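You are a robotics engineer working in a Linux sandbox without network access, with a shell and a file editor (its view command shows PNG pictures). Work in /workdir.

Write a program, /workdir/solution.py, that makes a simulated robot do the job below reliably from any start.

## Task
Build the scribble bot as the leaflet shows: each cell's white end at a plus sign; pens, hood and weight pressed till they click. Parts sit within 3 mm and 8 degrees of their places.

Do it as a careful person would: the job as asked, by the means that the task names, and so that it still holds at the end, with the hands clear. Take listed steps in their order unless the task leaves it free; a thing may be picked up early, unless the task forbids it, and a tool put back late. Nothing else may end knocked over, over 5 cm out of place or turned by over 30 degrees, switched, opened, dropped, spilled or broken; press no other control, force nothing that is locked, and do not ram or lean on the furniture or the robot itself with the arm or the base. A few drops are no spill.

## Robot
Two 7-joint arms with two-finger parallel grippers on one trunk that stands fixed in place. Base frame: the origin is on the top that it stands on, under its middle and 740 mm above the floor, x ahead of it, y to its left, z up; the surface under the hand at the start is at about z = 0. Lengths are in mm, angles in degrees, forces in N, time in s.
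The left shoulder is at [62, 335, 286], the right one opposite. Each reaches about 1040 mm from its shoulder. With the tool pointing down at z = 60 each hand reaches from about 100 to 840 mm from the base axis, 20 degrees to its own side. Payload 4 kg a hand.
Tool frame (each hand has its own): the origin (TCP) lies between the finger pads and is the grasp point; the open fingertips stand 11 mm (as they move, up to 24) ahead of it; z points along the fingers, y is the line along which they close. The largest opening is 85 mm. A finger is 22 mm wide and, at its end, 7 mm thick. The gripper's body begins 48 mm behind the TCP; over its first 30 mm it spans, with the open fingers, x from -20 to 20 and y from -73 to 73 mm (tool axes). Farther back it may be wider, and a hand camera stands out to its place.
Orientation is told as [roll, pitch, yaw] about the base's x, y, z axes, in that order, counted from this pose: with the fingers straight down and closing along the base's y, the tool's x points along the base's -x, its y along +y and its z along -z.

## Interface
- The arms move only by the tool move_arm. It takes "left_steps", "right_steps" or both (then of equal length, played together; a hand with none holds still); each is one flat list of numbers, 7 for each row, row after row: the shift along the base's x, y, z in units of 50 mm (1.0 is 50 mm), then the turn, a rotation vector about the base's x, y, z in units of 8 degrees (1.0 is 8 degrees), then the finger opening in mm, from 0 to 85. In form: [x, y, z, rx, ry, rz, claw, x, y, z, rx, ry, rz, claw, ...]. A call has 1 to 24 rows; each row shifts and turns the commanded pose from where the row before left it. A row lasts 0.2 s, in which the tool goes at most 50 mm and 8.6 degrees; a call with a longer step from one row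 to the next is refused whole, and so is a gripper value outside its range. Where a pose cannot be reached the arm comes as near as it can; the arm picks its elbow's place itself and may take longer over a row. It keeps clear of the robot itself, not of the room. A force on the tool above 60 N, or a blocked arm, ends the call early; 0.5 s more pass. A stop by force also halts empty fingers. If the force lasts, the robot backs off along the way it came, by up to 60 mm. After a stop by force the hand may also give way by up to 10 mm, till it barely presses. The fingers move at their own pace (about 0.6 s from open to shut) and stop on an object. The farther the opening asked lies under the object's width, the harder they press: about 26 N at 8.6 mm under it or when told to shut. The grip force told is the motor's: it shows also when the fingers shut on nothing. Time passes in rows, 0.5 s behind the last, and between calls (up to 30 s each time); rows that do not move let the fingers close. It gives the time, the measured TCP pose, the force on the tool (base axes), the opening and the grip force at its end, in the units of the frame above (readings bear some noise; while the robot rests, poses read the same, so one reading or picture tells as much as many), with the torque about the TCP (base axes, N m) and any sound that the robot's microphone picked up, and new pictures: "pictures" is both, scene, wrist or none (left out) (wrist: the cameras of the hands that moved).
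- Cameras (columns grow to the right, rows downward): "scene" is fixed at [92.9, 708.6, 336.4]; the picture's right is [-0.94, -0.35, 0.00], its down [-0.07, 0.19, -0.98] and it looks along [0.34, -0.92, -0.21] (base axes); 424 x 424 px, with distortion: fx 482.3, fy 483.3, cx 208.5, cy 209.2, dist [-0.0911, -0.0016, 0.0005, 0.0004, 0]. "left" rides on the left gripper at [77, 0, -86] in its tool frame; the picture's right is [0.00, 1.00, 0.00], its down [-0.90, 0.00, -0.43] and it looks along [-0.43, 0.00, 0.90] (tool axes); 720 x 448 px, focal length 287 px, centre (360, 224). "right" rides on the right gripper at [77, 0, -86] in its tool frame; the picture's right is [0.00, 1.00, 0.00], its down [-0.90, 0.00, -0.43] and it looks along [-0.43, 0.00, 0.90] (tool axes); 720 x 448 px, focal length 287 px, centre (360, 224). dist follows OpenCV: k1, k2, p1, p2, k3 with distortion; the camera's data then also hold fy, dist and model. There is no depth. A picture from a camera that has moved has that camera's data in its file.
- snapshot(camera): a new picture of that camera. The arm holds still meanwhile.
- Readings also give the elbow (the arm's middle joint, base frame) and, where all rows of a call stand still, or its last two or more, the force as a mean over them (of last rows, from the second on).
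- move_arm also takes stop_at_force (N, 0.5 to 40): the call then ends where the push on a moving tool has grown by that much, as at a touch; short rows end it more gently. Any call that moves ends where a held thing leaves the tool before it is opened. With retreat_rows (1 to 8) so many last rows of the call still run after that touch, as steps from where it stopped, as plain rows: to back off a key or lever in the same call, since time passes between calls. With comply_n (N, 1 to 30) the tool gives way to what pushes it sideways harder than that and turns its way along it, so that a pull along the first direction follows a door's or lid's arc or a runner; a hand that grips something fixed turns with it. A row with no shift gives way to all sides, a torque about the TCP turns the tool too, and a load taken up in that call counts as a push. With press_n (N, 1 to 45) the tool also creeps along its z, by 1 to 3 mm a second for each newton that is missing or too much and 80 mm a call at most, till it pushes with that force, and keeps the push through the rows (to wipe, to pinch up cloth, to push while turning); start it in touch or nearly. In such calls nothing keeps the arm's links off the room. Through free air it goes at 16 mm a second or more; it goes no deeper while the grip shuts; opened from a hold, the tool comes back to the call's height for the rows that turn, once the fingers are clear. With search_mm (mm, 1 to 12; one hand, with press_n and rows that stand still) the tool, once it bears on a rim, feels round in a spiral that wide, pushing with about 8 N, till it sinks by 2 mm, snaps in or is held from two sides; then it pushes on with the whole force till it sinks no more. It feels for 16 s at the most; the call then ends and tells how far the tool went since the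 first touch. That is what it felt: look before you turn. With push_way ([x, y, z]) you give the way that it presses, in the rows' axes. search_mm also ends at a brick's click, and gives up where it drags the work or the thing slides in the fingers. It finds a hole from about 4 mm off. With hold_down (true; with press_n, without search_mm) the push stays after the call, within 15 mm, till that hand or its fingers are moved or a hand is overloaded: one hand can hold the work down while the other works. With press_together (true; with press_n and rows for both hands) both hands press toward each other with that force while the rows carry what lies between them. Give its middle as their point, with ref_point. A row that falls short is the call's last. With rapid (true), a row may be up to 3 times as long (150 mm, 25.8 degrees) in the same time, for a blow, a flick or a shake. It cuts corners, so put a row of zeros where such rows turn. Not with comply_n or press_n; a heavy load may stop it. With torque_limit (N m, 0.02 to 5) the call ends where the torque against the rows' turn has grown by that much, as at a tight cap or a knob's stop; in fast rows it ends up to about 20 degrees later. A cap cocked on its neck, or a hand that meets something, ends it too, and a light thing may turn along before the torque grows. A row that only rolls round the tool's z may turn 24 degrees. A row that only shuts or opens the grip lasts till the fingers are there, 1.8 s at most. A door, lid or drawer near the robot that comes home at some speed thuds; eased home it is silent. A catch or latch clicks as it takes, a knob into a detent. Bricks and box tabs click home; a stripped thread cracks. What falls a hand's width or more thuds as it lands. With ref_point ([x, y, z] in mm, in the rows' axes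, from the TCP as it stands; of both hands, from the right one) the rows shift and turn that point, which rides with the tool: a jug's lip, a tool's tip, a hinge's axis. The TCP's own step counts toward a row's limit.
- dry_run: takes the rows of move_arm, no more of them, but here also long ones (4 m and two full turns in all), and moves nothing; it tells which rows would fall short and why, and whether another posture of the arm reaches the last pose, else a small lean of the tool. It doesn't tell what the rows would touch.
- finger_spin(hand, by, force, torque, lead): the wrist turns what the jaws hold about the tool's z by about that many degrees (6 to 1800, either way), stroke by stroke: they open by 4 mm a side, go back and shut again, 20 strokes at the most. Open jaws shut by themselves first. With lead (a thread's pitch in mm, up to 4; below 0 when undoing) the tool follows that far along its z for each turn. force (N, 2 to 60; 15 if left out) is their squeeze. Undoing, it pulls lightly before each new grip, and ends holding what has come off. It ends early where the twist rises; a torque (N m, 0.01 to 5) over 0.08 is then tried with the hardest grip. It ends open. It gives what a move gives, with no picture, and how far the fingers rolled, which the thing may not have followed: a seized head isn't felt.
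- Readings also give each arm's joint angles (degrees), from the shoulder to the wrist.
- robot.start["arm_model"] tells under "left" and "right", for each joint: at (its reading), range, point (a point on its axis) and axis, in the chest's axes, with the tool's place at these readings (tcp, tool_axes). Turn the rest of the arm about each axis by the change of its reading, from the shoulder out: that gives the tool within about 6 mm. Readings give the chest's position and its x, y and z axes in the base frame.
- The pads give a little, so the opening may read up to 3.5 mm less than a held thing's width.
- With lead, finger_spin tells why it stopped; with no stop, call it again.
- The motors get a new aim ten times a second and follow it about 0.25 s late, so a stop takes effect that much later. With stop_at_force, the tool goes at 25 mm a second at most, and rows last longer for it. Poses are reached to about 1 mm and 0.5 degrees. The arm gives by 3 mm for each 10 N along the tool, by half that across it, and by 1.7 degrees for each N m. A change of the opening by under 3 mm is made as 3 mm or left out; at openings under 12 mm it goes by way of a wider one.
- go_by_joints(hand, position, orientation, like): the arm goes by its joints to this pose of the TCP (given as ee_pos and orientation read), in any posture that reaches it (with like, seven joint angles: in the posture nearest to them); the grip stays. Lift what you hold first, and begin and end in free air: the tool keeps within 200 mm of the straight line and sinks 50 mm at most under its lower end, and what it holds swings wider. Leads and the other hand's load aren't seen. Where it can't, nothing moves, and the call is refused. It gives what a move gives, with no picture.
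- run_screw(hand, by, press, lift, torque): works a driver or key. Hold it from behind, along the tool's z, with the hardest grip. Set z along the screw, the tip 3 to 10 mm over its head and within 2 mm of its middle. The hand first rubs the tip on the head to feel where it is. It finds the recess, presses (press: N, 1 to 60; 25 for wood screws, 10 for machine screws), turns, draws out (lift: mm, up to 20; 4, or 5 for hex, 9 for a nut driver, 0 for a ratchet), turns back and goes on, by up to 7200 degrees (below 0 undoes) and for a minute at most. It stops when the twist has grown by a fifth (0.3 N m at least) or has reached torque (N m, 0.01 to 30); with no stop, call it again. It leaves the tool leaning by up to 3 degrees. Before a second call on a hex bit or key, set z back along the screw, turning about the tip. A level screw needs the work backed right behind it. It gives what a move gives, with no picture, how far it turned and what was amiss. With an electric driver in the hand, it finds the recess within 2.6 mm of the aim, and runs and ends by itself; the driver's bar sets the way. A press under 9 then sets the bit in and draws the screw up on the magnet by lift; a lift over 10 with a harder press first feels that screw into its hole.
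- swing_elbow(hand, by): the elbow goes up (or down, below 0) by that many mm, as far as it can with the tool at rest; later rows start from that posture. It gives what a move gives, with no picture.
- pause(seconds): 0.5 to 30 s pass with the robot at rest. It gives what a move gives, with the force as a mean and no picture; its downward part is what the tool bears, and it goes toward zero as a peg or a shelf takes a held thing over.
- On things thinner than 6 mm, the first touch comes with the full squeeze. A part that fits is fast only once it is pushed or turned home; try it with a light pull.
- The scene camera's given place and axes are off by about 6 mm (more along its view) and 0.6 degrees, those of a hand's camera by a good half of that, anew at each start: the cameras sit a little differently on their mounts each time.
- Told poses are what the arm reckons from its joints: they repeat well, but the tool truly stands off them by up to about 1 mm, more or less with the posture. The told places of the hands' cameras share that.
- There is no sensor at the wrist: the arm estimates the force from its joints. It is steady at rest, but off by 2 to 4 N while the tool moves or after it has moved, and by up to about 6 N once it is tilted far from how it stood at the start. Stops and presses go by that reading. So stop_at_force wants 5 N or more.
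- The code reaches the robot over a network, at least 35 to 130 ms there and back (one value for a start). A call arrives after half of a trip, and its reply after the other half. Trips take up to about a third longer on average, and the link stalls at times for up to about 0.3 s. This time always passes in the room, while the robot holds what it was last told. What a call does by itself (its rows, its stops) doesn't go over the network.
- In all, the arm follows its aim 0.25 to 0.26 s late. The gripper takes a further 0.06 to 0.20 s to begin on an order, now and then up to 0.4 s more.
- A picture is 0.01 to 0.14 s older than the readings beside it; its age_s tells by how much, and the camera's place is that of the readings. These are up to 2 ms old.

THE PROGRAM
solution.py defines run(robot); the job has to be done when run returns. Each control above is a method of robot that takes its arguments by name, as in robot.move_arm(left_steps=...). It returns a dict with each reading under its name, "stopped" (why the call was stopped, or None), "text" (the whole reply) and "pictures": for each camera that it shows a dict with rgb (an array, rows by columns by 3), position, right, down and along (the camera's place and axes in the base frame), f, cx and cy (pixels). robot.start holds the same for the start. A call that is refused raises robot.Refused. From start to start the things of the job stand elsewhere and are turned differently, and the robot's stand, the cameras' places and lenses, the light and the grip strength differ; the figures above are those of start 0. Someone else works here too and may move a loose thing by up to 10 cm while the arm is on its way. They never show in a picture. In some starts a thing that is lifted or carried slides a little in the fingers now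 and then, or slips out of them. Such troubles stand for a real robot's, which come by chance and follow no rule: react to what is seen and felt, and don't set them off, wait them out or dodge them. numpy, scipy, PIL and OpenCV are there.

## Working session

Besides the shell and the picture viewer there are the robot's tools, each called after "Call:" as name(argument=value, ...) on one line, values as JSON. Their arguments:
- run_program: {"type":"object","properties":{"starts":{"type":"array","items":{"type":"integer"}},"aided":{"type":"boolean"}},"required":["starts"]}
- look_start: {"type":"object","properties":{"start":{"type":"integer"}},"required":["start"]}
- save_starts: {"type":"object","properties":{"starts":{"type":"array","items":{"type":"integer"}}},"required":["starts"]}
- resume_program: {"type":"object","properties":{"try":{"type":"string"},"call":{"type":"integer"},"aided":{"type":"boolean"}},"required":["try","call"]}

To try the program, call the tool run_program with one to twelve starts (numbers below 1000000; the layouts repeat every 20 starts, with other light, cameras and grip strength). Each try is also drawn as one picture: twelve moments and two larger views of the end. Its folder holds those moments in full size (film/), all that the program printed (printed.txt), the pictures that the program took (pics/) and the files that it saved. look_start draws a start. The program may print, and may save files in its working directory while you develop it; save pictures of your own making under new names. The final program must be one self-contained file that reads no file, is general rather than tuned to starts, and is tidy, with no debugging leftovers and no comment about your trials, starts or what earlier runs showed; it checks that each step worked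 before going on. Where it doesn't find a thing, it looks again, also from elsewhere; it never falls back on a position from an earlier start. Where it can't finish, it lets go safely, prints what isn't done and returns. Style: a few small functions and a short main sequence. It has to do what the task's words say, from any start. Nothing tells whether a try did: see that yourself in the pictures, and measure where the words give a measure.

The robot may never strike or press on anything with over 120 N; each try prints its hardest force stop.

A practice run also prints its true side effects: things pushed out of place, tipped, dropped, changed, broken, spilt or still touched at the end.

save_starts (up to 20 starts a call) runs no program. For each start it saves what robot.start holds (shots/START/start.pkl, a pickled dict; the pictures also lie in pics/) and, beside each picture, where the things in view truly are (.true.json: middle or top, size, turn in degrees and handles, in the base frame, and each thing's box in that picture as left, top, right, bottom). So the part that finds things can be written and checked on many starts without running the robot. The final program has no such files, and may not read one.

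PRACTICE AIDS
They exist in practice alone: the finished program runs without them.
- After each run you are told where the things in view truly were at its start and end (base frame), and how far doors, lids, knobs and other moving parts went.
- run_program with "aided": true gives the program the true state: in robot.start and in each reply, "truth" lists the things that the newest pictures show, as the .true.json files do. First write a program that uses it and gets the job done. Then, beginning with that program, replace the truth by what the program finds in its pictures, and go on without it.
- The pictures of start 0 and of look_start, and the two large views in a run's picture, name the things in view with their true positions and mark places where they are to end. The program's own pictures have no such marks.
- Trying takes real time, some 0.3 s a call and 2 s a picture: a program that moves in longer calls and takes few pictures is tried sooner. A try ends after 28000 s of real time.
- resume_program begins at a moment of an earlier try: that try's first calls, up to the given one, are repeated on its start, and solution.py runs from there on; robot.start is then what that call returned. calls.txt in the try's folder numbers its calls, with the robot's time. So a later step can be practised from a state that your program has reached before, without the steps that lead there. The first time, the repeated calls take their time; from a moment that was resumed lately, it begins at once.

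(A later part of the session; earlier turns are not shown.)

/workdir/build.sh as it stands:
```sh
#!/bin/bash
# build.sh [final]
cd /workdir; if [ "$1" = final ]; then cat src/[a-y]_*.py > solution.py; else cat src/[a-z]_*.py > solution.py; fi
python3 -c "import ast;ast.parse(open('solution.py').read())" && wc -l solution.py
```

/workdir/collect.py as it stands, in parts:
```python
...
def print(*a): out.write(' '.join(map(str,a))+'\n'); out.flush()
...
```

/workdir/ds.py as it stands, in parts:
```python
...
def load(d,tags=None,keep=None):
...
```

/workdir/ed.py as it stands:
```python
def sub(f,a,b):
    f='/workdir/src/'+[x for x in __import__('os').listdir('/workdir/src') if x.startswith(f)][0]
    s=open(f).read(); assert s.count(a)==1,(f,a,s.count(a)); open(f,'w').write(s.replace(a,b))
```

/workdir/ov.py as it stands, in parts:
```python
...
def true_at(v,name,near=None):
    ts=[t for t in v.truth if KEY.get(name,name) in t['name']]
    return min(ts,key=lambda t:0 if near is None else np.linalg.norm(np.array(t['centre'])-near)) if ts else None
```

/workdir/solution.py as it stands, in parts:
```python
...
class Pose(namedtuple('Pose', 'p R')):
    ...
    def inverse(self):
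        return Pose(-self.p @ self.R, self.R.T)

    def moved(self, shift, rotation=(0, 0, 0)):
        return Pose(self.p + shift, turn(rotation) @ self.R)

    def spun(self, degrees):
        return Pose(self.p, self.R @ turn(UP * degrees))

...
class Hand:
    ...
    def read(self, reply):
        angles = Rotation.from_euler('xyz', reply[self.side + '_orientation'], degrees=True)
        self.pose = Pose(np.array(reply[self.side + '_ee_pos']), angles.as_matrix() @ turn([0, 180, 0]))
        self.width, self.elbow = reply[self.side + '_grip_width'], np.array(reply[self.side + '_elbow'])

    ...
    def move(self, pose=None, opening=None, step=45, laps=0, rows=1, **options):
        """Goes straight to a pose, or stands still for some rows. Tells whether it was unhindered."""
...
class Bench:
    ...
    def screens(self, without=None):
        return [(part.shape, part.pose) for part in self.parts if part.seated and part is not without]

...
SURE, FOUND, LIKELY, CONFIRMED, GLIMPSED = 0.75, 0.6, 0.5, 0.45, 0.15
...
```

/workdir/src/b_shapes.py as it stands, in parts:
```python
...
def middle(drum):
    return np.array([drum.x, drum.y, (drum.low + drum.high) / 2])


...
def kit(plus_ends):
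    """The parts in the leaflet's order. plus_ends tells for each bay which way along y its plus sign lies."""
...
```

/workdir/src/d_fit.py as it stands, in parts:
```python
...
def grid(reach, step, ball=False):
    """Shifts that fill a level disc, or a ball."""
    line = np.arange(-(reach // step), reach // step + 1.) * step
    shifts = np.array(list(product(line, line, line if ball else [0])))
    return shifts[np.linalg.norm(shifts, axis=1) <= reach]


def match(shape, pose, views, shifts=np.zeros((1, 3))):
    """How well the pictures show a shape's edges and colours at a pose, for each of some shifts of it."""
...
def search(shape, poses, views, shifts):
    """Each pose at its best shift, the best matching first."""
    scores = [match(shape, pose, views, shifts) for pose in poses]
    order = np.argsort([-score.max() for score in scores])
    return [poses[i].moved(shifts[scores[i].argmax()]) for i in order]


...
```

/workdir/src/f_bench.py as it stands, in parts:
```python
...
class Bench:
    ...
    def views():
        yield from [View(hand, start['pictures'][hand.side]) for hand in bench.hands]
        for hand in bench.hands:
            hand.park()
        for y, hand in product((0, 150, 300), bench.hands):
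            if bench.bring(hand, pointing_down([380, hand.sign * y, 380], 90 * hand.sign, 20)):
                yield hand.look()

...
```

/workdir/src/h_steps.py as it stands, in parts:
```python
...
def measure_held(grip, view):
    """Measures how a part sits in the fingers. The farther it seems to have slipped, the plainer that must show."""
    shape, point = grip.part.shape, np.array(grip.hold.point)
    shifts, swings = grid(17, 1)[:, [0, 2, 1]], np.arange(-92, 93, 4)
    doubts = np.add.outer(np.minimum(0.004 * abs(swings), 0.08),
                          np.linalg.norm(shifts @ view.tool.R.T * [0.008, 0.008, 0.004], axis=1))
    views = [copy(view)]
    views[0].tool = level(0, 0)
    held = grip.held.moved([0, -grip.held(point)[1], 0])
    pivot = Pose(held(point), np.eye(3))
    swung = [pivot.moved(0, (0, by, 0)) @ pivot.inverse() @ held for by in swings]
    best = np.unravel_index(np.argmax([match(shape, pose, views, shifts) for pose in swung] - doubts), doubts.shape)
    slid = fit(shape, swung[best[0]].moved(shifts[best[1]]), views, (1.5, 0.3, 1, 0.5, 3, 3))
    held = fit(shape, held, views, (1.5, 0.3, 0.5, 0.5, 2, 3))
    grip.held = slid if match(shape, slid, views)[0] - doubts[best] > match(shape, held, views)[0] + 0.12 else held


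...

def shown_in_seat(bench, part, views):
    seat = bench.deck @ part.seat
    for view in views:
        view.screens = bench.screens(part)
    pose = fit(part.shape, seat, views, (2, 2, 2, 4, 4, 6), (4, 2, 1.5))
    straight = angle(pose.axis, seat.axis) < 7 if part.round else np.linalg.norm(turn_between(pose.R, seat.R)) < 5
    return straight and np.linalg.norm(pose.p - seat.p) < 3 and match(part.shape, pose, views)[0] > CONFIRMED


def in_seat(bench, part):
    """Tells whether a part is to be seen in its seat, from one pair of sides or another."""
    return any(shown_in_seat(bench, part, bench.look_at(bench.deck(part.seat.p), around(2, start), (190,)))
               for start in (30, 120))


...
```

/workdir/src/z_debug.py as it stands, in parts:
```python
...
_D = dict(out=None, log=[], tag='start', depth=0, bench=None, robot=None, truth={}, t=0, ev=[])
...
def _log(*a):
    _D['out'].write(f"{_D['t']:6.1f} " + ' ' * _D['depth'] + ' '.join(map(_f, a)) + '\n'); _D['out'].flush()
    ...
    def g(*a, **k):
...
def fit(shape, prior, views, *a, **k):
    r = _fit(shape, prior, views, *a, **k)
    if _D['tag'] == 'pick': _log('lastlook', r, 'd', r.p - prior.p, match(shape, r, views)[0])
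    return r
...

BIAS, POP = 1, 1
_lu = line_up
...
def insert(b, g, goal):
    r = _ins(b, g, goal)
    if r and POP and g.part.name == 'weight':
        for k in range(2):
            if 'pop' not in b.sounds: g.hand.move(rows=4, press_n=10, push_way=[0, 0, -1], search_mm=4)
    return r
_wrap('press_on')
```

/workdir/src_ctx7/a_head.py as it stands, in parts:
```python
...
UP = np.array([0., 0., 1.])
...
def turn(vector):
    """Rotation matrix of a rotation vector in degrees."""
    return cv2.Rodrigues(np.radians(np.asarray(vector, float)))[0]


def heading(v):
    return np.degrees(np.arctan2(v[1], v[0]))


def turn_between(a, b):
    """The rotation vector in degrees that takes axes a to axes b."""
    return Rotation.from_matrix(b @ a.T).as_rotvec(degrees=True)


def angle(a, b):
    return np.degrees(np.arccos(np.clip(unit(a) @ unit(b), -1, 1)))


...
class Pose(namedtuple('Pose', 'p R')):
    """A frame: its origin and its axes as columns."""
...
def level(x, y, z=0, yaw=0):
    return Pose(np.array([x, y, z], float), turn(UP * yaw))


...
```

Call:
run_program(starts=[115,63,45,13,58], aided=true)

```text
start 115: the program ran to its end; ended at 1502 s after 836 calls; force stops 0; side effects: none; picture: runs/030_start115/film.png
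truly, at the start (base frame, mm): round cell middle [92.0, 41.0, 7.0], turned -57.0 degrees; round cell middle [199.0, 4.0, 19.0], turned 57.0 degrees; shaker motor middle [309.0, -251.0, 41.0], turned 62.0 degrees; red felt pen middle [385.0, 165.0, 57.0], turned -90.0 degrees; blue felt pen middle [385.0, 110.0, 57.0], turned -90.0 degrees; green felt pen middle [385.0, 55.0, 57.0], turned -90.0 degrees; motor hood middle [441.0, -368.0, 29.0], turned 132.0 degrees; wobble weight middle [267.0, -356.0, 18.0], turned 55.0 degrees; bot leaflet middle [594.0, -49.0, 133.0], turned -90.0 degrees; bot deck middle [330.0, -107.0, 71.0], turned -90.0 degrees; blue project board middle [330.0, -100.0, 31.0], turned -90.0 degrees; green club t-shirt middle [619.0, 310.0, 35.0], its own corners (two of the hem, then the upper outer ends) [[538.0, 315.0, 2.0], [614.0, 333.0, 1.0], [635.0, 212.0, 1.0], [558.0, 383.0, 3.0]], the middle of its top edge [711.0, 258.0, 2.0], 17% lying open
truly, at the end (base frame, mm): round cell middle [315.0, -69.0, 69.0], turned -91.0 degrees; round cell middle [347.0, -69.0, 69.0], turned 90.0 degrees; shaker motor middle [330.0, -122.0, 91.0], turned 159.0 degrees; red felt pen middle [283.0, -52.0, 59.0], turned -61.0 degrees; blue felt pen middle [379.0, -53.0, 59.0], turned -75.0 degrees; green felt pen middle [331.0, -162.0, 59.0], turned -109.0 degrees; motor hood middle [331.0, -122.0, 93.0], turned 175.0 degrees; wobble weight middle [331.0, -132.0, 118.0], turned -87.0 degrees; bot deck middle [331.0, -107.0, 71.0], turned -90.0 degrees; blue project board middle [330.0, -100.0, 31.0], turned -90.0 degrees; green club t-shirt middle [619.0, 310.0, 35.0], its own corners (two of the hem, then the upper outer ends) [[538.0, 315.0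, 2.0], [614.0, 333.0, 1.0], [635.0, 212.0, 1.0], [558.0, 383.0, 3.0]], the middle of its top edge [711.0, 258.0, 2.0], 17% lying open; bot leaflet middle [594.0, -49.0, 133.0], turned -90.0 degrees
The scribble bot is built.
t=1501 cpu=114 views=108 wall=342 1282:heard: pop

start 63: the program ran to its end; ended at 1329 s after 729 calls; force stops 0; side effects: none; picture: runs/030_start63/film.png
truly, at the start (base frame, mm): round cell middle [319.0, 324.0, 19.0], turned -116.0 degrees; round cell middle [257.0, 178.0, 19.0], turned -148.0 degrees; shaker motor middle [437.0, 59.0, 41.0], turned 121.0 degrees; red felt pen middle [385.0, 365.0, 57.0], turned -90.0 degrees; blue felt pen middle [385.0, 310.0, 57.0], turned -90.0 degrees; green felt pen middle [385.0, 255.0, 57.0], turned -90.0 degrees; motor hood middle [264.0, -4.0, 29.0], turned -169.0 degrees; wobble weight middle [292.0, -144.0, 18.0], turned 174.0 degrees; bot deck middle [330.0, 93.0, 71.0], turned -90.0 degrees; blue project board middle [330.0, 100.0, 31.0], turned -90.0 degrees; green club t-shirt middle [619.0, 510.0, 35.0], its own corners (two of the hem, then the upper outer ends) [[538.0, 515.0, 2.0], [614.0, 533.0, 1.0], [635.0, 412.0, 1.0], [558.0, 583.0, 3.0]], the middle of its top edge [710.0, 458.0, 2.0], 17% lying open; bot leaflet middle [602.0, 134.0, 133.0], turned -91.0 degrees
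truly, at the end (base frame, mm): round cell middle [315.0, 132.0, 69.0], turned -90.0 degrees; round cell middle [347.0, 132.0, 69.0], turned 90.0 degrees; red felt pen middle [283.0, 148.0, 59.0], turned -180.0 degrees; blue felt pen middle [379.0, 148.0, 59.0], turned -119.0 degrees; green felt pen middle [331.0, 38.0, 59.0], turned 133.0 degrees; motor hood middle [331.0, 78.0, 93.0], turned -10.0 degrees; wobble weight middle [331.0, 69.0, 118.0], turned -89.0 degrees; bot deck middle [331.0, 93.0, 71.0], turned -90.0 degrees; blue project board middle [330.0, 100.0, 31.0], turned -90.0 degrees; blue club t-shirt middle [620.0, -312.0, 37.0], its own corners (two of the hem, then the upper outer ends) [[632.0, -379.0, 2.0], [602.0, -335.0, 2.0], [610.0, -202.0, 1.0], [683.0, -326.0, 5.0]], the middle of its top edge [627.0, -275.0, 56.0], 17% lying open; bot leaflet middle [602.0, 134.0, 133.0], turned -91.0 degrees
The scribble bot is built.
t=1328 cpu=96 views=89 wall=189 1135:heard: pop

start 45: the program ran to its end; ended at 1291 s after 749 calls; force stops 0; side effects: none; picture: runs/030_start45/film.png
truly, at the start (base frame, mm): round cell middle [153.0, 282.0, 19.0], turned -74.0 degrees; round cell middle [151.0, 182.0, 19.0], turned 24.0 degrees; shaker motor middle [395.0, 84.0, 41.0], turned -68.0 degrees; red felt pen middle [335.0, 315.0, 57.0], turned -90.0 degrees; blue felt pen middle [335.0, 260.0, 57.0], turned -90.0 degrees; green felt pen middle [335.0, 205.0, 57.0], turned -90.0 degrees; motor hood middle [418.0, -214.0, 29.0], turned 45.0 degrees; wobble weight middle [224.0, -43.0, 18.0], turned 31.0 degrees; green club t-shirt middle [569.0, 460.0, 35.0], its own corners (two of the hem, then the upper outer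 ends) [[488.0, 465.0, 2.0], [564.0, 483.0, 1.0], [585.0, 362.0, 1.0], [508.0, 533.0, 3.0]], the middle of its top edge [660.0, 408.0, 2.0], 17% lying open; bot deck middle [280.0, 43.0, 71.0], turned -90.0 degrees; bot leaflet middle [557.0, 64.0, 133.0], turned -93.0 degrees; blue project board middle [280.0, 50.0, 31.0], turned -90.0 degrees
truly, at the end (base frame, mm): round cell middle [297.0, 82.0, 69.0], turned 90.0 degrees; round cell middle [264.0, 82.0, 69.0], turned -89.0 degrees; red felt pen middle [232.0, 97.0, 59.0], turned -149.0 degrees; blue felt pen middle [328.0, 98.0, 59.0], turned -148.0 degrees; green felt pen middle [281.0, -12.0, 59.0], turned 76.0 degrees; motor hood middle [281.0, 28.0, 93.0], turned -125.0 degrees; wobble weight middle [281.0, 18.0, 118.0], turned -91.0 degrees; bot deck middle [281.0, 43.0, 71.0], turned -90.0 degrees; blue club t-shirt middle [570.0, -362.0, 37.0], its own corners (two of the hem, then the upper outer ends) [[582.0, -429.0, 2.0], [552.0, -385.0, 2.0], [561.0, -252.0, 1.0], [633.0, -376.0, 5.0]], the middle of its top edge [577.0, -325.0, 56.0], 17% lying open; blue project board middle [280.0, 50.0, 31.0], turned -90.0 degrees; bot leaflet middle [557.0, 64.0, 133.0], turned -93.0 degrees
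The scribble bot is built.
t=1291 cpu=85 views=89 wall=210 swr 1090:heard: pop

start 13: the program ran to its end; ended at 1508 s after 851 calls; force stops 0; side effects: none; picture: runs/030_start13/film.png
truly, at the start (base frame, mm): round cell middle [415.0, 317.0, 19.0], turned -127.0 degrees; round cell middle [229.0, 235.0, 19.0], turned 29.0 degrees; shaker motor middle [452.0, 90.0, 41.0], turned -42.0 degrees; red felt pen middle [385.0, 265.0, 57.0], turned -90.0 degrees; blue felt pen middle [385.0, 210.0, 57.0], turned -90.0 degrees; green felt pen middle [385.0, 155.0, 57.0], turned -90.0 degrees; motor hood middle [287.0, -269.0, 29.0], turned -76.0 degrees; wobble weight middle [409.0, -254.0, 18.0], turned 36.0 degrees; bot deck middle [330.0, -7.0, 71.0], turned -90.0 degrees; green club t-shirt middle [619.0, 410.0, 35.0], its own corners (two of the hem, then the upper outer ends) [[538.0, 415.0, 2.0], [614.0, 433.0, 1.0], [635.0, 312.0, 1.0], [558.0, 483.0, 3.0]], the middle of its top edge [711.0, 358.0, 2.0], 17% lying open; blue project board middle [330.0, 0.0, 31.0], turned -90.0 degrees; bot leaflet middle [599.0, -5.0, 133.0], turned -89.0 degrees
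truly, at the end (base frame, mm): round cell middle [347.0, 32.0, 69.0], turned 90.0 degrees; round cell middle [315.0, 31.0, 69.0], turned -91.0 degrees; shaker motor middle [331.0, -23.0, 91.0], turned -6.0 degrees; red felt pen middle [283.0, 48.0, 59.0], turned -89.0 degrees; blue felt pen middle [379.0, 48.0, 59.0], turned 136.0 degrees; green felt pen middle [331.0, -62.0, 59.0], turned -1.0 degrees; motor hood middle [331.0, -22.0, 93.0], turned 144.0 degrees; wobble weight middle [331.0, -32.0, 118.0], turned -89.0 degrees; bot deck middle [331.0, -7.0, 71.0], turned -90.0 degrees; blue project board middle [330.0, 0.0, 31.0], turned -90.0 degrees; blue club t-shirt middle [620.0, -412.0, 37.0], its own corners (two of the hem, then the upper outer ends) [[632.0, -480.0, 2.0], [602.0, -435.0, 2.0], [610.0, -302.0, 1.0], [683.0, -426.0, 5.0]], the middle of its top edge [627.0, -375.0, 56.0], 17% lying open; bot leaflet middle [599.0, -5.0, 133.0], turned -89.0 degrees
The red pen slipped from the fingers.
The scribble bot is built.
t=1508 cpu=94 views=103 wall=263 swl swl swr 884:left the swl swl swl swl swr swr pick:weight@1171 swr 1308:heard: pop

start 58: the program ran to its end; ended at 1325 s after 734 calls; force stops 0; side effects: none; picture: runs/030_start58/film.png
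truly, at the start (base frame, mm): round cell middle [204.0, 179.0, 19.0], turned -23.0 degrees; round cell middle [187.0, 108.0, 19.0], turned 31.0 degrees; shaker motor middle [445.0, 48.0, 41.0], turned 129.0 degrees; red felt pen middle [385.0, 265.0, 57.0], turned -90.0 degrees; blue felt pen middle [385.0, 210.0, 57.0], turned -90.0 degrees; green felt pen middle [385.0, 155.0, 57.0], turned -90.0 degrees; motor hood middle [381.0, -313.0, 29.0], turned -168.0 degrees; wobble weight middle [220.0, -225.0, 18.0], turned 83.0 degrees; bot deck middle [330.0, -7.0, 71.0], turned -90.0 degrees; blue project board middle [330.0, 0.0, 31.0], turned -90.0 degrees; bot leaflet middle [609.0, -71.0, 133.0], turned -89.0 degrees; green club t-shirt middle [619.0, 410.0, 35.0], its own corners (two of the hem, then the upper outer ends) [[538.0, 415.0, 2.0], [614.0, 433.0, 1.0], [635.0, 312.0, 1.0], [558.0, 483.0, 3.0]], the middle of its top edge [711.0, 358.0, 2.0], 17% lying open
truly, at the end (base frame, mm): round cell middle [347.0, 33.0, 69.0], turned 90.0 degrees; round cell middle [315.0, 32.0, 69.0], turned -90.0 degrees; red felt pen middle [282.0, 48.0, 59.0], turned -67.0 degrees; blue felt pen middle [378.0, 48.0, 59.0], turned -77.0 degrees; green felt pen middle [330.0, -62.0, 59.0], turned -46.0 degrees; motor hood middle [330.0, -22.0, 93.0], turned 176.0 degrees; wobble weight middle [332.0, -30.0, 118.0], turned -79.0 degrees; bot deck middle [330.0, -6.0, 71.0], turned -90.0 degrees; blue project board middle [330.0, 0.0, 31.0], turned -90.0 degrees; green club t-shirt middle [619.0, 410.0, 35.0], its own corners (two of the hem, then the upper outer ends) [[538.0, 415.0, 2.0], [614.0, 433.0, 1.0], [635.0, 312.0, 1.0], [558.0, 483.0, 3.0]], the middle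 of its top edge [711.0, 358.0, 2.0], 17% lying open; bot leaflet middle [609.0, -71.0, 133.0], turned -89.0 degrees
The scribble bot is built.
t=1325 cpu=80 views=83 wall=226 swl swl swl 1092:heard: pop swl
```

```bash
cd /workdir; grep -h "shown_in_seat ->.*weight\|press_on\|heard\|BIAS" runs/030_start58/out.txt | tail -22 | cut -c1-190; for s in 115 63 45 13 58; do echo $s probes $(awk '/install  weight/{f=1} f' runs/030_start$s/out.txt | grep -c "{'press_n': 10}"); grep -h "shown_in_seat ->.*weight" runs/030_start$s/out.txt | cut -c1-150; done; cat ov.py ds.py
```

```text
 822.1   press_on  blue pen
 830.3    #457 m l [378.5  48.5 127.1] F [-2.9  4.4 22.5] w 0.00 {'press_n': 22} heard: snap
 831.5   press_on -> None  (0.1s)
 920.2   press_on  red pen
 928.5    #517 m l [282.9  47.5 127.3] F [-2.4  4.9 22.1] w 0.00 {'press_n': 22} heard: snap
 929.7   press_on -> None  (0.1s)
1023.3    BIAS 264.15
1091.7   #614 m l [333.4 -25.8 138. ] F [-3.   8.7  9.3] w 14.00 {'press_n': 10, 'search_mm': 4} the left tool went since the first touch: [2.3, -2.5, -3.4] | heard: pop
1116.1   shown_in_seat -> True weight d[0.3 1.4 0.1] rot[ 3.3 -1.8  0.7] m0.79 TRUTH[332.0, -31.0, 119.0] yaw-78.0 tilt0 err[-1.1  1.2 -0.9] (0.1s)
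1116.1   press_on  hood
1127.4    #634 m l [331.4 -23.1 132.4] F [-2.6  1.9 19.1] w 20.40 {'press_n': 22} heard: snap
1128.8   press_on -> None  (0.1s)
1128.8   press_on  green pen
1183.1   press_on -> None  (0.2s)
1183.1   press_on  blue pen
1230.3   press_on -> None  (0.2s)
1230.3   press_on  red pen
1276.7   press_on -> None  (0.2s)
1276.7   press_on  weight
1283.3    #715 m r [330.7 -22.1 148.4] F [-3.5 -1.6 20.6] w 0.00 {'press_n': 22} heard: snap
1284.5   press_on -> None  (0.1s)
1323.0  shown_in_seat -> True weight d[0.7 0.9 0.6] rot[ 1.3 -1.7  3.4] m0.74 TRUTH[332.0, -30.0, 118.0] yaw-79.0 tilt0 err[-1.3  0.7  0.6] (0.1s)
115 probes 3
1306.6   shown_in_seat -> True weight d[-0.4  0.2  0.9] rot[ 0.8 -0.1  3.3] m0.99 TRUTH[330.0, -131.0, 119.0] yaw-87.0 tilt0 err[-0.6  0.1 -0.1] (0.1s
1498.8  shown_in_seat -> True weight d[0.5 0.3 0.7] rot[-0.3 -1.4  3.4] m0.93 TRUTH[331.0, -132.0, 118.0] yaw-87.0 tilt0 err[-0.4  0.8  0.7] (0.1s)
63 probes 6
1160.8   shown_in_seat -> True weight d[1.2 0.5 1.7] rot[ 0.5 -0.2  0.6] m1.03 TRUTH[331.0, 69.0, 119.0] yaw-89.0 tilt0 err[-0.1  0.7  0.7] (0.1s)
1325.8  shown_in_seat -> True weight d[0.5 0.4 0.3] rot[-0.3 -1.   1.3] m0.94 TRUTH[331.0, 69.0, 118.0] yaw-89.0 tilt0 err[-0.2  0.8  0.3] (0.1s)
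45 probes 7
1120.4   shown_in_seat -> True weight d[1.1 1.1 1.6] rot[ 0.5 -0.4 -0.3] m1.05 TRUTH[281.0, 19.0, 119.0] yaw-90.0 tilt0 err[0.4 0.9 0.6] (0.1s)
1288.5  shown_in_seat -> True weight d[0.3 0.4 0.4] rot[-0.1 -0.5 -0.1] m0.97 TRUTH[281.0, 18.0, 118.0] yaw-91.0 tilt0 err[0.7 0.9 0.4] (0.1s)
13 probes 3
1334.1   shown_in_seat -> True weight d[-0.4 -0.2  1. ] rot[ 0.9 -0.2  1.7] m1.02 TRUTH[329.0, -32.0, 119.0] yaw-89.0 tilt0 err[0.4 0.7 0. ] (0.1s)
1505.1  shown_in_seat -> True weight d[ 0.2 -0.3  0.2] rot[-0.3 -0.7  1.9] m0.93 TRUTH[331.0, -32.0, 118.0] yaw-89.0 tilt0 err[-0.3  0.2  0.2] (0.1s)
58 probes 12
1116.1   shown_in_seat -> True weight d[0.3 1.4 0.1] rot[ 3.3 -1.8  0.7] m0.79 TRUTH[332.0, -31.0, 119.0] yaw-78.0 tilt0 err[-1.1  1.2 -0.9] (0.1s)
1323.0  shown_in_seat -> True weight d[0.7 0.9 0.6] rot[ 1.3 -1.7  3.4] m0.74 TRUTH[332.0, -30.0, 118.0] yaw-79.0 tilt0 err[-1.3  0.7  0.6] (0.1s)
# ov.py run t0 t1 part [r] : crops with overlays round the true place of a part
from ds import *
KEY={'green pen': 'green felt', 'blue pen': 'blue felt', 'red pen': 'red felt', 'motor': 'shaker'}
def getrun(name,t0=0,t1=1e9,tags=None):
    d=sorted(glob.glob(f'runs/*{name}'))[-1]; L=pickle.load(open(d+'/log.pkl','rb')); s8=[l['file'] for l in L if l['tag']=='survey'][:8]; V,H,T=load(d,keep=lambda l:l['file'] in s8 or (t0<=l['t']<=t1 and (not tags or l['tag'] in tags))); b=fake(0,V,H,T)
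    for v in V: l=v.l; v.t=l['t']; v.name=l['file'][1:4]+l['side'][0]
    find_furniture(b,[v for v in V if v.tag=="survey"][:8]); return b,V
def true_at(v,name,near=None):
    ts=[t for t in v.truth if KEY.get(name,name) in t['name']]
    return min(ts,key=lambda t:0 if near is None else np.linalg.norm(np.array(t['centre'])-near)) if ts else None
import pickle,glob,sys,os,time,types
for f in sorted(glob.glob('/workdir/src/*.py')):
    if os.path.basename(f)[0] in os.environ.get('PARTS','abcdefgh'): exec(compile(open(f).read(),f,'exec'))
np.set_printoptions(precision=2,suppress=True,linewidth=170)
def tile(ims,cols,out='v/a.png'):
    h=max(i.shape[0] for i in ims); w=max(i.shape[1] for i in ims)
    ims=[np.pad(i,((0,h-i.shape[0]),(0,w-i.shape[1]),(0,0))) for i in ims]
    while len(ims)%cols: ims.append(ims[0]*0)
    cv2.imwrite(out,np.vstack([np.hstack(ims[i:i+cols]) for i in range(0,len(ims),cols)]))
RUNS=sorted(glob.glob('runs/009*')+glob.glob('runs/010*'))
def rundir(n): return n if isinstance(n,str) else sorted(glob.glob(f'runs/*_start{n}'))[-1]
def load(d,tags=None,keep=None):
    d=rundir(d); L=pickle.load(open(d+'/log.pkl','rb')); H={}; V=[]
    cal=pickle.load(open(d+'/cal.pkl','rb')) if os.path.exists(d+'/cal.pkl') else {}
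    for l in L:
        h=H.setdefault(l['side'],types.SimpleNamespace(side=l['side'],mount=Pose(*l['mount']),lens=cal.get(l['side'],np.zeros(7)),board_tone=l.get('tone',np.array([-.18,.14,4.3]))))
        if 'lens' in l and not cal: h.lens=l['lens']; h.board_tone=l['tone']
        if tags and l['tag'] not in tags: continue
        if keep and not keep(l): continue
        h.pose=Pose(*l['pose']); h.width=l['width']
        v=View(h,dict(l['pic'],rgb=cv2.imread(d+'/'+l['file'])[...,::-1])); v.tag=l['tag']; v.truth=l.get('truth'); v.name=d[-2:]+l['file'][:3]; v.l=l; V.append(v)
    T={}
    for l in L:
        for t in l.get('truth') or []:
            if 'centre' in t: T.setdefault((t['name'],tuple(np.round(np.array(t['centre'])/5))),t)
    return V,H,list(T.values())
def crop(v,X,r,size=240,pts=None,label=None):
    u=v.project(np.array(X,float)); c=cv2.getRectSubPix(v.rgb,(2*r,2*r),tuple(map(float,u)))[...,::-1]
    c=(255*np.clip(c/np.percentile(c,99.5),0,1)**.8).astype('u1'); s=size/2/r; im=cv2.resize(c,(size,size),interpolation=cv2.INTER_CUBIC)
    if pts is not None:
        for p in (v.project(pts)-u)*s+size/2-.5: cv2.circle(im,(int(round(p[0])),int(round(p[1]))),0,(255,0,255),2)
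    cv2.putText(im,label or v.name,(2,11),0,.4,(0,255,255),1); return im
def fake(d,V=None,H=None,T=None):
    b=Bench.__new__(Bench); b.parts=kit((1,-1)); b.busy=None
    c=np.array([t for t in T if 'deck' in t['name']][0]['centre'])*[1,1,0]+[0,7,0]; b.deck=b.board=Pose(c,np.eye(3))
    L=[t for t in T if 'leaflet' in t['name']]; b.leaflet=level(c[0]+175,L[0]['centre'][1] if L else c[1]); return b
```

```bash
cd /workdir && cat > t46.py <<'E'
from ov import *
import re
def about(pose,point,rot): return Pose(point+turn(rot)@(pose.p-point),turn(rot)@pose.R)
OUT=[]
for d in sorted(glob.glob('runs/02[2345]_*')+glob.glob('runs/01[89]_*')+glob.glob('runs/030_*')):
    try: V,H,T=load(d,keep=lambda l:l['tag']=='in_seat')
    except Exception as e: continue
    byno={int(v.l['file'][1:4]):v for v in V}; deck=None; cur=[]; seated=[]; P=kit((1,-1)); idx=-1
    for l in open(d+'/out.txt'):
        m=re.search(r'measure_deck -> True <\[(.*?)\].*yaw(\S+)',l)
        if m: x=list(map(float,m[1].split())); deck=level(x[0],x[1],0,float(m[2]))
        if re.match(r'\s*[\d.]+ install  ',l) and '->' not in l: idx+=1
        if 'inspect' in l: break
        m=re.search(r'look v(\d+)',l)
        if m and int(m[1]) in byno: cur.append(byno[int(m[1])])
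        m=re.search(r'shown_in_seat -> (\w+)',l)
        if m and cur and idx<8:
            part=P[idx]; views=cur; cur=[]; seat=deck@part.seat
            for v in views: v.screens=[(p.shape,deck@p.seat) for p in P[:idx]]
            t=true_at(views[-1],part.name,seat.p)
            if not t: continue
            e=np.array(t['centre'])-seat.p-(UP*4.4 if part.name=='motor' else 0)
            ya=(t['yaw']-heading(seat.R[:,0] if part.name=='weight' else seat.axis)+180)%360-180 if part.name in('weight','cell') else 0
            r=[]
            for reach in (0,3,6):
                hub=seat(middle(part.shape.drums[0]))
                poses=[about(seat,hub,UP*y) for y in ([0] if part.round else range(-24,25,3))]
                pose=fit(part.shape,search(part.shape,poses,views,grid(reach,1.5,ball=True))[0],views,(2,2,2,4,4,6),(4,2,1.5))
                a=angle(pose.axis,seat.axis) if part.round else np.linalg.norm(turn_between(pose.R,seat.R))
                r.append((np.linalg.norm(pose.p-seat.p),a,match(part.shape,pose,views)[0]))
            OUT.append((d[5:],l.split()[0],part.name,m[1],e,ya,t['tilt'],r))
pickle.dump(OUT,open('seat.pkl','wb')); print(len(OUT))
E
time python3 t46.py && python3 - <<'E'
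import pickle,numpy as np,collections
np.set_printoptions(precision=1,suppress=True)
O=pickle.load(open('/workdir/seat.pkl','rb')); S=collections.defaultdict(list)
for d,t,n,old,e,ya,tilt,r in O:
    ok=[x[0]<3 and x[1]<(5 if n=='weight' else 7) and x[2]>.45 for x in r]
    good=np.linalg.norm(e)<3 and abs(ya)<6 and (tilt<7 or n=='cell')
    if good: S[n.split()[-1]].append(r)
    if len(set(ok+[good,old=='True']))>1: print(d,t,n,'old',old,'good',good,e,round(ya),tilt,*[f'[{x[0]:.1f} {x[1]:.1f} {x[2]:.2f}]' for x in r])
for k,v in S.items(): v=np.array(v); print(k,len(v),'max d',v[:,:,0].max(0),'max a',v[:,:,1].max(0),'min m',np.round(v[:,:,2].min(0)*100))
E
```

```text
Traceback (most recent call last):
  File "/workdir/t46.py", line 18, in <module>
    part=P[idx]; views=cur; cur=[]; seat=deck@part.seat
                                         ~~~~^~~~~~~~~~
TypeError: unsupported operand type(s) for @: 'NoneType' and 'Pose'

real	0m1.533s
user	0m1.291s
sys	0m0.308s
```

```bash
cd /workdir && grep -h -m1 "measure_deck ->" runs/018_start40/out.txt runs/023_start61/out.txt runs/030_start13/out.txt; sed -i "s/measure_deck -> True </measure_deck -> \\\\w+ </" t46.py; time python3 t46.py && cat > t47.py <<'E'
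import pickle,numpy as np,collections
np.set_printoptions(precision=1,suppress=True)
O=pickle.load(open('/workdir/seat.pkl','rb')); S=collections.defaultdict(list)
for d,t,n,old,e,ya,tilt,r in O:
    ok=[x[0]<3 and x[1]<(5 if n=='weight' else 7) and x[2]>.45 for x in r]
    good=np.linalg.norm(e)<3 and abs(ya)<6 and (tilt<7 or n=='cell')
    if good: S[n.split()[-1]].append(r)
    if len(set(ok+[good,old=='True']))>1: print(d,t,n,'old',old,'good',good,e,round(ya),tilt,*[f'[{x[0]:.1f} {x[1]:.1f} {x[2]:.2f}]' for x in r])
for k,v in S.items(): v=np.array(v); print(k,len(v),'max d',v[:,:,0].max(0),'max a',v[:,:,1].max(0),'min m',np.round(v[:,:,2].min(0)*100))
E
python3 t47.py | tail -50
```

```text
 244.0     measure_deck -> None <[330.2 -50.1   0. ] ax[  0   0 100] hx-0> yaw-0.3 m0.70 (0.0s)
 243.0     measure_deck -> None <[330.3   0.1   0. ] ax[  0   0 100] hx0> yaw0.1 m0.76 (0.0s)
 241.0     measure_deck -> True <[329.8  -0.1   0. ] ax[  0   0 100] hx0> yaw0.0 m0.75 (0.0s)Traceback (most recent call last):
  File "/workdir/t46.py", line 18, in <module>
    part=P[idx]; views=cur; cur=[]; seat=deck@part.seat
                                         ~~~~^~~~~~~~~~
TypeError: unsupported operand type(s) for @: 'NoneType' and 'Pose'

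real	1m24.545s
user	1m17.589s
sys	0m2.070s
python3.13: can't open file '/workdir/t47.py': [Errno 2] No such file or directory
```

```bash
cd /workdir && sed -i "s/if m and cur and idx<8:/if m and cur and idx<8 and deck:/" t46.py; cat > t47.py <<'E'
import pickle,numpy as np,collections
np.set_printoptions(precision=1,suppress=True)
O=pickle.load(open('/workdir/seat.pkl','rb')); S=collections.defaultdict(list)
for d,t,n,old,e,ya,tilt,r in O:
    ok=[x[0]<3 and x[1]<(5 if n=='weight' else 7) and x[2]>.45 for x in r]
    good=np.linalg.norm(e)<3 and abs(ya)<6 and (tilt<7 or n=='cell')
    if good: S[n.split()[-1]].append(r)
    if len(set(ok+[good,old=='True']))>1: print(d,t,n,'old',old,'good',good,e,round(ya),tilt,*[f'[{x[0]:.1f} {x[1]:.1f} {x[2]:.2f}]' for x in r])
for k,v in S.items(): v=np.array(v); print(k,len(v),'max d',v[:,:,0].max(0),'max a',v[:,:,1].max(0),'min m',np.round(v[:,:,2].min(0)*100))
E
time python3 t46.py && python3 t47.py | tail -50
```

```text
352
019_start2 927.9 motor old True good True [ 0.1  0.5 -0.2] 0 0 [0.9 1.8 0.82] [1.2 0.9 0.83] [3.0 3.1 0.79]
019_start2 2284.1 red pen old True good True [1.  0.4 1. ] 0 0 [2.0 1.1 0.77] [3.4 2.0 0.81] [3.4 2.0 0.81]
019_start8 2323.0 red pen old True good False [-1.1  3.4  1. ] 0 0 [1.6 2.8 0.69] [4.3 1.7 0.79] [4.4 1.5 0.79]
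019_start8 2561.9 weight old True good False [-3.4  3.1  1. ] -1 0 [2.2 8.8 0.58] [4.6 1.5 0.94] [4.6 1.5 0.95]
022_start11 3072.2 weight old True good False [-2.1  1.3  3. ] 2 172 [1.8 4.0 0.62] [4.2 4.0 0.77] [5.6 8.4 0.82]
022_start12 2550.3 weight old True good False [-2.5 -2.1  1. ] 0 0 [3.1 1.1 1.03] [3.1 0.9 1.03] [3.1 1.0 1.03]
022_start7 889.4 motor old True good True [ 1.2 -0.3 -0.2] 0 0 [0.8 2.5 0.70] [1.4 1.2 0.66] [3.2 1.6 0.67]
025_start5 443.8 cell old True good True [ 0.1 -0.2  0. ] 0 0 [1.0 1.7 0.39] [1.2 0.7 0.39] [1.2 0.7 0.39]
030_start58 1116.1 weight old True good False [1.4 0.2 1. ] 12 0 [2.6 12.1 1.06] [2.6 12.1 1.06] [2.6 12.1 1.06]
cell 91 max d [2.4 2.6 2.6] max a [1.9 1.9 1.9] min m [39. 39. 39.]
motor 42 max d [1.3 1.7 3.2] max a [2.9 2.7 3.1] min m [66. 66. 67.]
hood 42 max d [2.7 2.8 2.8] max a [1.2 1.2 1.2] min m [58. 58. 58.]
pen 121 max d [2.3 3.4 3.4] max a [2.6 2.7 2.7] min m [69. 69. 69.]
weight 35 max d [2.7 2.7 2.7] max a [3.4 3.5 3.5] min m [93. 93. 93.]
real	1m31.702s
user	1m29.027s
sys	0m1.394s
```

```bash
cd /workdir && python3 - <<'E'
from ed import sub
sub('a','''    def spun(self, degrees):''','''    def turned_about(self, point, rotation):
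        """The pose after a turn about one of its own points."""
        return self.moved(self(point) - self.moved(0, rotation)(point), rotation)

    def spun(self, degrees):''')
sub('h',"""    pivot = Pose(held(point), np.eye(3))
    swung = [pivot.moved(0, (0, by, 0)) @ pivot.inverse() @ held for by in swings]
""","""    swung = [held.turned_about(point, (0, by, 0)) for by in swings]
""")
s=open('src/h_steps.py').read()
a=s.index('def shown_in_seat('); b=s.index('def in_seat(')
s=s[:a]+'''def shown_in_seat(bench, part, views):
    """Tells whether some pictures show a part straight in its seat. One with a catch may yet stand a little high."""
    shape, seat = part.shape, bench.deck @ part.seat
    for view in views:
        view.screens = bench.screens(part)
    turned = [seat.turned_about(middle(shape.drums[0]), UP * yaw) for yaw in ([0] if part.round else range(-24, 25, 3))]
    pose = fit(shape, search(shape, turned, views, grid(0, 1))[0], views, (2, 2, 2, 4, 4, 6), (4, 2, 1.5))
    straight = angle(pose.axis, seat.axis) < 7 if part.round else np.linalg.norm(turn_between(pose.R, seat.R)) < 6
    near = np.linalg.norm(pose.p - seat.p) < (3 if part.straddle is None else 4.5)
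    return straight and near and match(shape, pose, views)[0] > CONFIRMED


'''+s[b:]
open('src/h_steps.py','w').write(s)
s=open('src/z_debug.py').read()
s=s.replace("""        for k in range(2):
            if 'pop' not in b.sounds: g.hand.move(rows=4, press_n=10, push_way=[0, 0, -1], search_mm=4)
""","""        if not _D.get('tw', {}).get(id(b)):
            _D['tw'] = {id(b): 1}; _D['keep'] = b; g.hand.move(g.hand.aim.turned_about(g.held([-9, 0, 0]), UP * 13)); _log('TWIST')
""").replace("BIAS, POP = 1, 1","BIAS, POP = 0, 1")
open('src/z_debug.py','w').write(s)
E
./build.sh; python3 -c "
from solution import *
p=level(1,2,3,40); q=p.turned_about([5,0,0],(0,30,10)); print(p([5,0,0]),q([5,0,0]))"; awk 'length>120{print FILENAME":"FNR": "length}' src/[a-y]_*.py
```

```text
1409 solution.py
[4.8 5.2 3. ] [4.8 5.2 3. ]
```

Call:
run_program(starts=[58,45,61], aided=true)

```text
start 58: the program ran to its end; ended at 1193 s after 676 calls; force stops 0; side effects: none; picture: runs/031_start58/film.png
truly, at the start (base frame, mm): round cell middle [204.0, 179.0, 19.0], turned -23.0 degrees; round cell middle [187.0, 108.0, 19.0], turned 31.0 degrees; shaker motor middle [445.0, 48.0, 41.0], turned 129.0 degrees; red felt pen middle [385.0, 265.0, 57.0], turned -90.0 degrees; blue felt pen middle [385.0, 210.0, 57.0], turned -90.0 degrees; green felt pen middle [385.0, 155.0, 57.0], turned -90.0 degrees; motor hood middle [381.0, -313.0, 29.0], turned -168.0 degrees; wobble weight middle [220.0, -225.0, 18.0], turned 83.0 degrees; bot deck middle [330.0, -7.0, 71.0], turned -90.0 degrees; blue project board middle [330.0, 0.0, 31.0], turned -90.0 degrees; bot leaflet middle [609.0, -71.0, 133.0], turned -89.0 degrees; green club t-shirt middle [619.0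, 410.0, 35.0], its own corners (two of the hem, then the upper outer ends) [[538.0, 415.0, 2.0], [614.0, 433.0, 1.0], [635.0, 312.0, 1.0], [558.0, 483.0, 3.0]], the middle of its top edge [711.0, 358.0, 2.0], 17% lying open
truly, at the end (base frame, mm): round cell middle [346.0, 32.0, 69.0], turned 91.0 degrees; round cell middle [314.0, 31.0, 69.0], turned -90.0 degrees; red felt pen middle [282.0, 47.0, 59.0], turned 59.0 degrees; blue felt pen middle [378.0, 48.0, 59.0], turned -136.0 degrees; green felt pen middle [331.0, -62.0, 59.0], turned -179.0 degrees; motor hood middle [330.0, -22.0, 93.0], turned -19.0 degrees; wobble weight middle [331.0, -31.0, 118.0], turned -90.0 degrees; bot deck middle [330.0, -7.0, 71.0], turned -90.0 degrees; blue project board middle [330.0, 0.0, 31.0], turned -90.0 degrees; blue club t-shirt middle [620.0, -412.0, 37.0], its own corners (two of the hem, then the upper outer ends) [[632.0, -480.0, 2.0], [602.0, -435.0, 2.0], [610.0, -302.0, 1.0], [683.0, -426.0, 5.0]], the middle of its top edge [627.0, -375.0, 56.0], 17% lying open
The scribble bot is built.
t=1193 cpu=88 views=93 wall=230 swr swl swr swl swl swl in_seat:weight@1070

start 45: the program ran to its end; ended at 1310 s after 763 calls; force stops 0; side effects: none; picture: runs/031_start45/film.png
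truly, at the start (base frame, mm): round cell middle [153.0, 282.0, 19.0], turned -74.0 degrees; round cell middle [151.0, 182.0, 19.0], turned 24.0 degrees; shaker motor middle [395.0, 84.0, 41.0], turned -68.0 degrees; red felt pen middle [335.0, 315.0, 57.0], turned -90.0 degrees; blue felt pen middle [335.0, 260.0, 57.0], turned -90.0 degrees; green felt pen middle [335.0, 205.0, 57.0], turned -90.0 degrees; motor hood middle [418.0, -214.0, 29.0], turned 45.0 degrees; wobble weight middle [224.0, -43.0, 18.0], turned 31.0 degrees; green club t-shirt middle [569.0, 460.0, 35.0], its own corners (two of the hem, then the upper outer ends) [[488.0, 465.0, 2.0], [564.0, 483.0, 1.0], [585.0, 362.0, 1.0], [508.0, 533.0, 3.0]], the middle of its top edge [660.0, 408.0, 2.0], 17% lying open; bot deck middle [280.0, 43.0, 71.0], turned -90.0 degrees; bot leaflet middle [557.0, 64.0, 133.0], turned -93.0 degrees; blue project board middle [280.0, 50.0, 31.0], turned -90.0 degrees
truly, at the end (base frame, mm): round cell middle [296.0, 83.0, 69.0], turned 90.0 degrees; round cell middle [264.0, 82.0, 69.0], turned -90.0 degrees; shaker motor middle [280.0, 28.0, 91.0], turned -131.0 degrees; red felt pen middle [232.0, 98.0, 59.0], turned 76.0 degrees; blue felt pen middle [328.0, 98.0, 59.0], turned 121.0 degrees; green felt pen middle [281.0, -12.0, 59.0], turned 91.0 degrees; motor hood middle [280.0, 28.0, 93.0], turned -120.0 degrees; wobble weight middle [280.0, 19.0, 118.0], turned -90.0 degrees; bot deck middle [280.0, 43.0, 71.0], turned -90.0 degrees; blue club t-shirt middle [570.0, -362.0, 37.0], its own corners (two of the hem, then the upper outer ends) [[582.0, -429.0, 2.0], [552.0, -385.0, 2.0], [561.0, -252.0, 1.0], [633.0, -376.0, 5.0]], the middle of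 its top edge [577.0, -325.0, 56.0], 17% lying open; blue project board middle [280.0, 50.0, 31.0], turned -90.0 degrees; bot leaflet middle [557.0, 64.0, 133.0], turned -93.0 degrees
The scribble bot is built.
t=1310 cpu=97 views=106 wall=208 swr swr swr swl pick:weight@1014 in_seat:weight@1190

start 61: the program ran to its end; ended at 1508 s after 848 calls; force stops 0; side effects: none; picture: runs/031_start61/film.png
truly, at the start (base frame, mm): round cell middle [304.0, 255.0, 20.0], turned 168.0 degrees; round cell middle [263.0, 121.0, 19.0], turned 175.0 degrees; shaker motor middle [320.0, 151.0, 41.0], turned -25.0 degrees; red felt pen middle [385.0, 265.0, 57.0], turned -90.0 degrees; blue felt pen middle [385.0, 210.0, 57.0], turned -90.0 degrees; green felt pen middle [385.0, 155.0, 57.0], turned -90.0 degrees; motor hood middle [415.0, -298.0, 29.0], turned -144.0 degrees; wobble weight middle [216.0, -24.0, 18.0], turned -2.0 degrees; bot deck middle [330.0, -7.0, 71.0], turned -90.0 degrees; blue project board middle [330.0, 0.0, 31.0], turned -90.0 degrees; bot leaflet middle [595.0, -7.0, 133.0], turned -89.0 degrees
truly, at the end (base frame, mm): round cell middle [315.0, 32.0, 69.0], turned -90.0 degrees; round cell middle [347.0, 31.0, 69.0], turned 90.0 degrees; shaker motor middle [330.0, -23.0, 91.0], turned 3.0 degrees; red felt pen middle [282.0, 48.0, 59.0], turned -135.0 degrees; blue felt pen middle [378.0, 48.0, 59.0], turned -133.0 degrees; green felt pen middle [330.0, -62.0, 59.0], turned -1.0 degrees; motor hood middle [330.0, -22.0, 93.0], turned 172.0 degrees; wobble weight middle [331.0, -32.0, 118.0], turned -89.0 degrees; bot deck middle [330.0, -7.0, 71.0], turned -90.0 degrees; blue project board middle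 [330.0, 0.0, 31.0], turned -90.0 degrees; blue club t-shirt middle [620.0, -412.0, 37.0], its own corners (two of the hem, then the upper outer ends) [[632.0, -480.0, 2.0], [602.0, -435.0, 2.0], [610.0, -302.0, 1.0], [683.0, -426.0, 5.0]], the middle of its top edge [627.0, -375.0, 56.0], 17% lying open; bot leaflet middle [595.0, -7.0, 133.0], turned -89.0 degrees
The scribble bot is built.
t=1508 cpu=119 views=121 wall=280 pick:cell@333 swl swl swl in_seat:weight@1385
```

```bash
cd /workdir; sed -i 's/^BIAS, POP = .*/BIAS, POP = 0, 0/' src/z_debug.py; ./build.sh final; python3 -c "import solution"; cp solution.py solution_032.py; grep -n "print\|truth\|open(" solution.py
```

```text
1268 solution.py
430:    """How much the pictures agree that each point of a grid has a colour. The leaflet's prints don't count."""
529:def footprint(tool):
588:                and all(abs(footprint(pose) - footprint(other)).max() > 30 for other in self.barred)
1161:            print(f'The {part.name} slipped from the fingers.')
1264:        print(f'Stopped: {trouble}.')
1268:    print('Not done: ' + ', '.join(undone) if undone else 'The scribble bot is built.')
```

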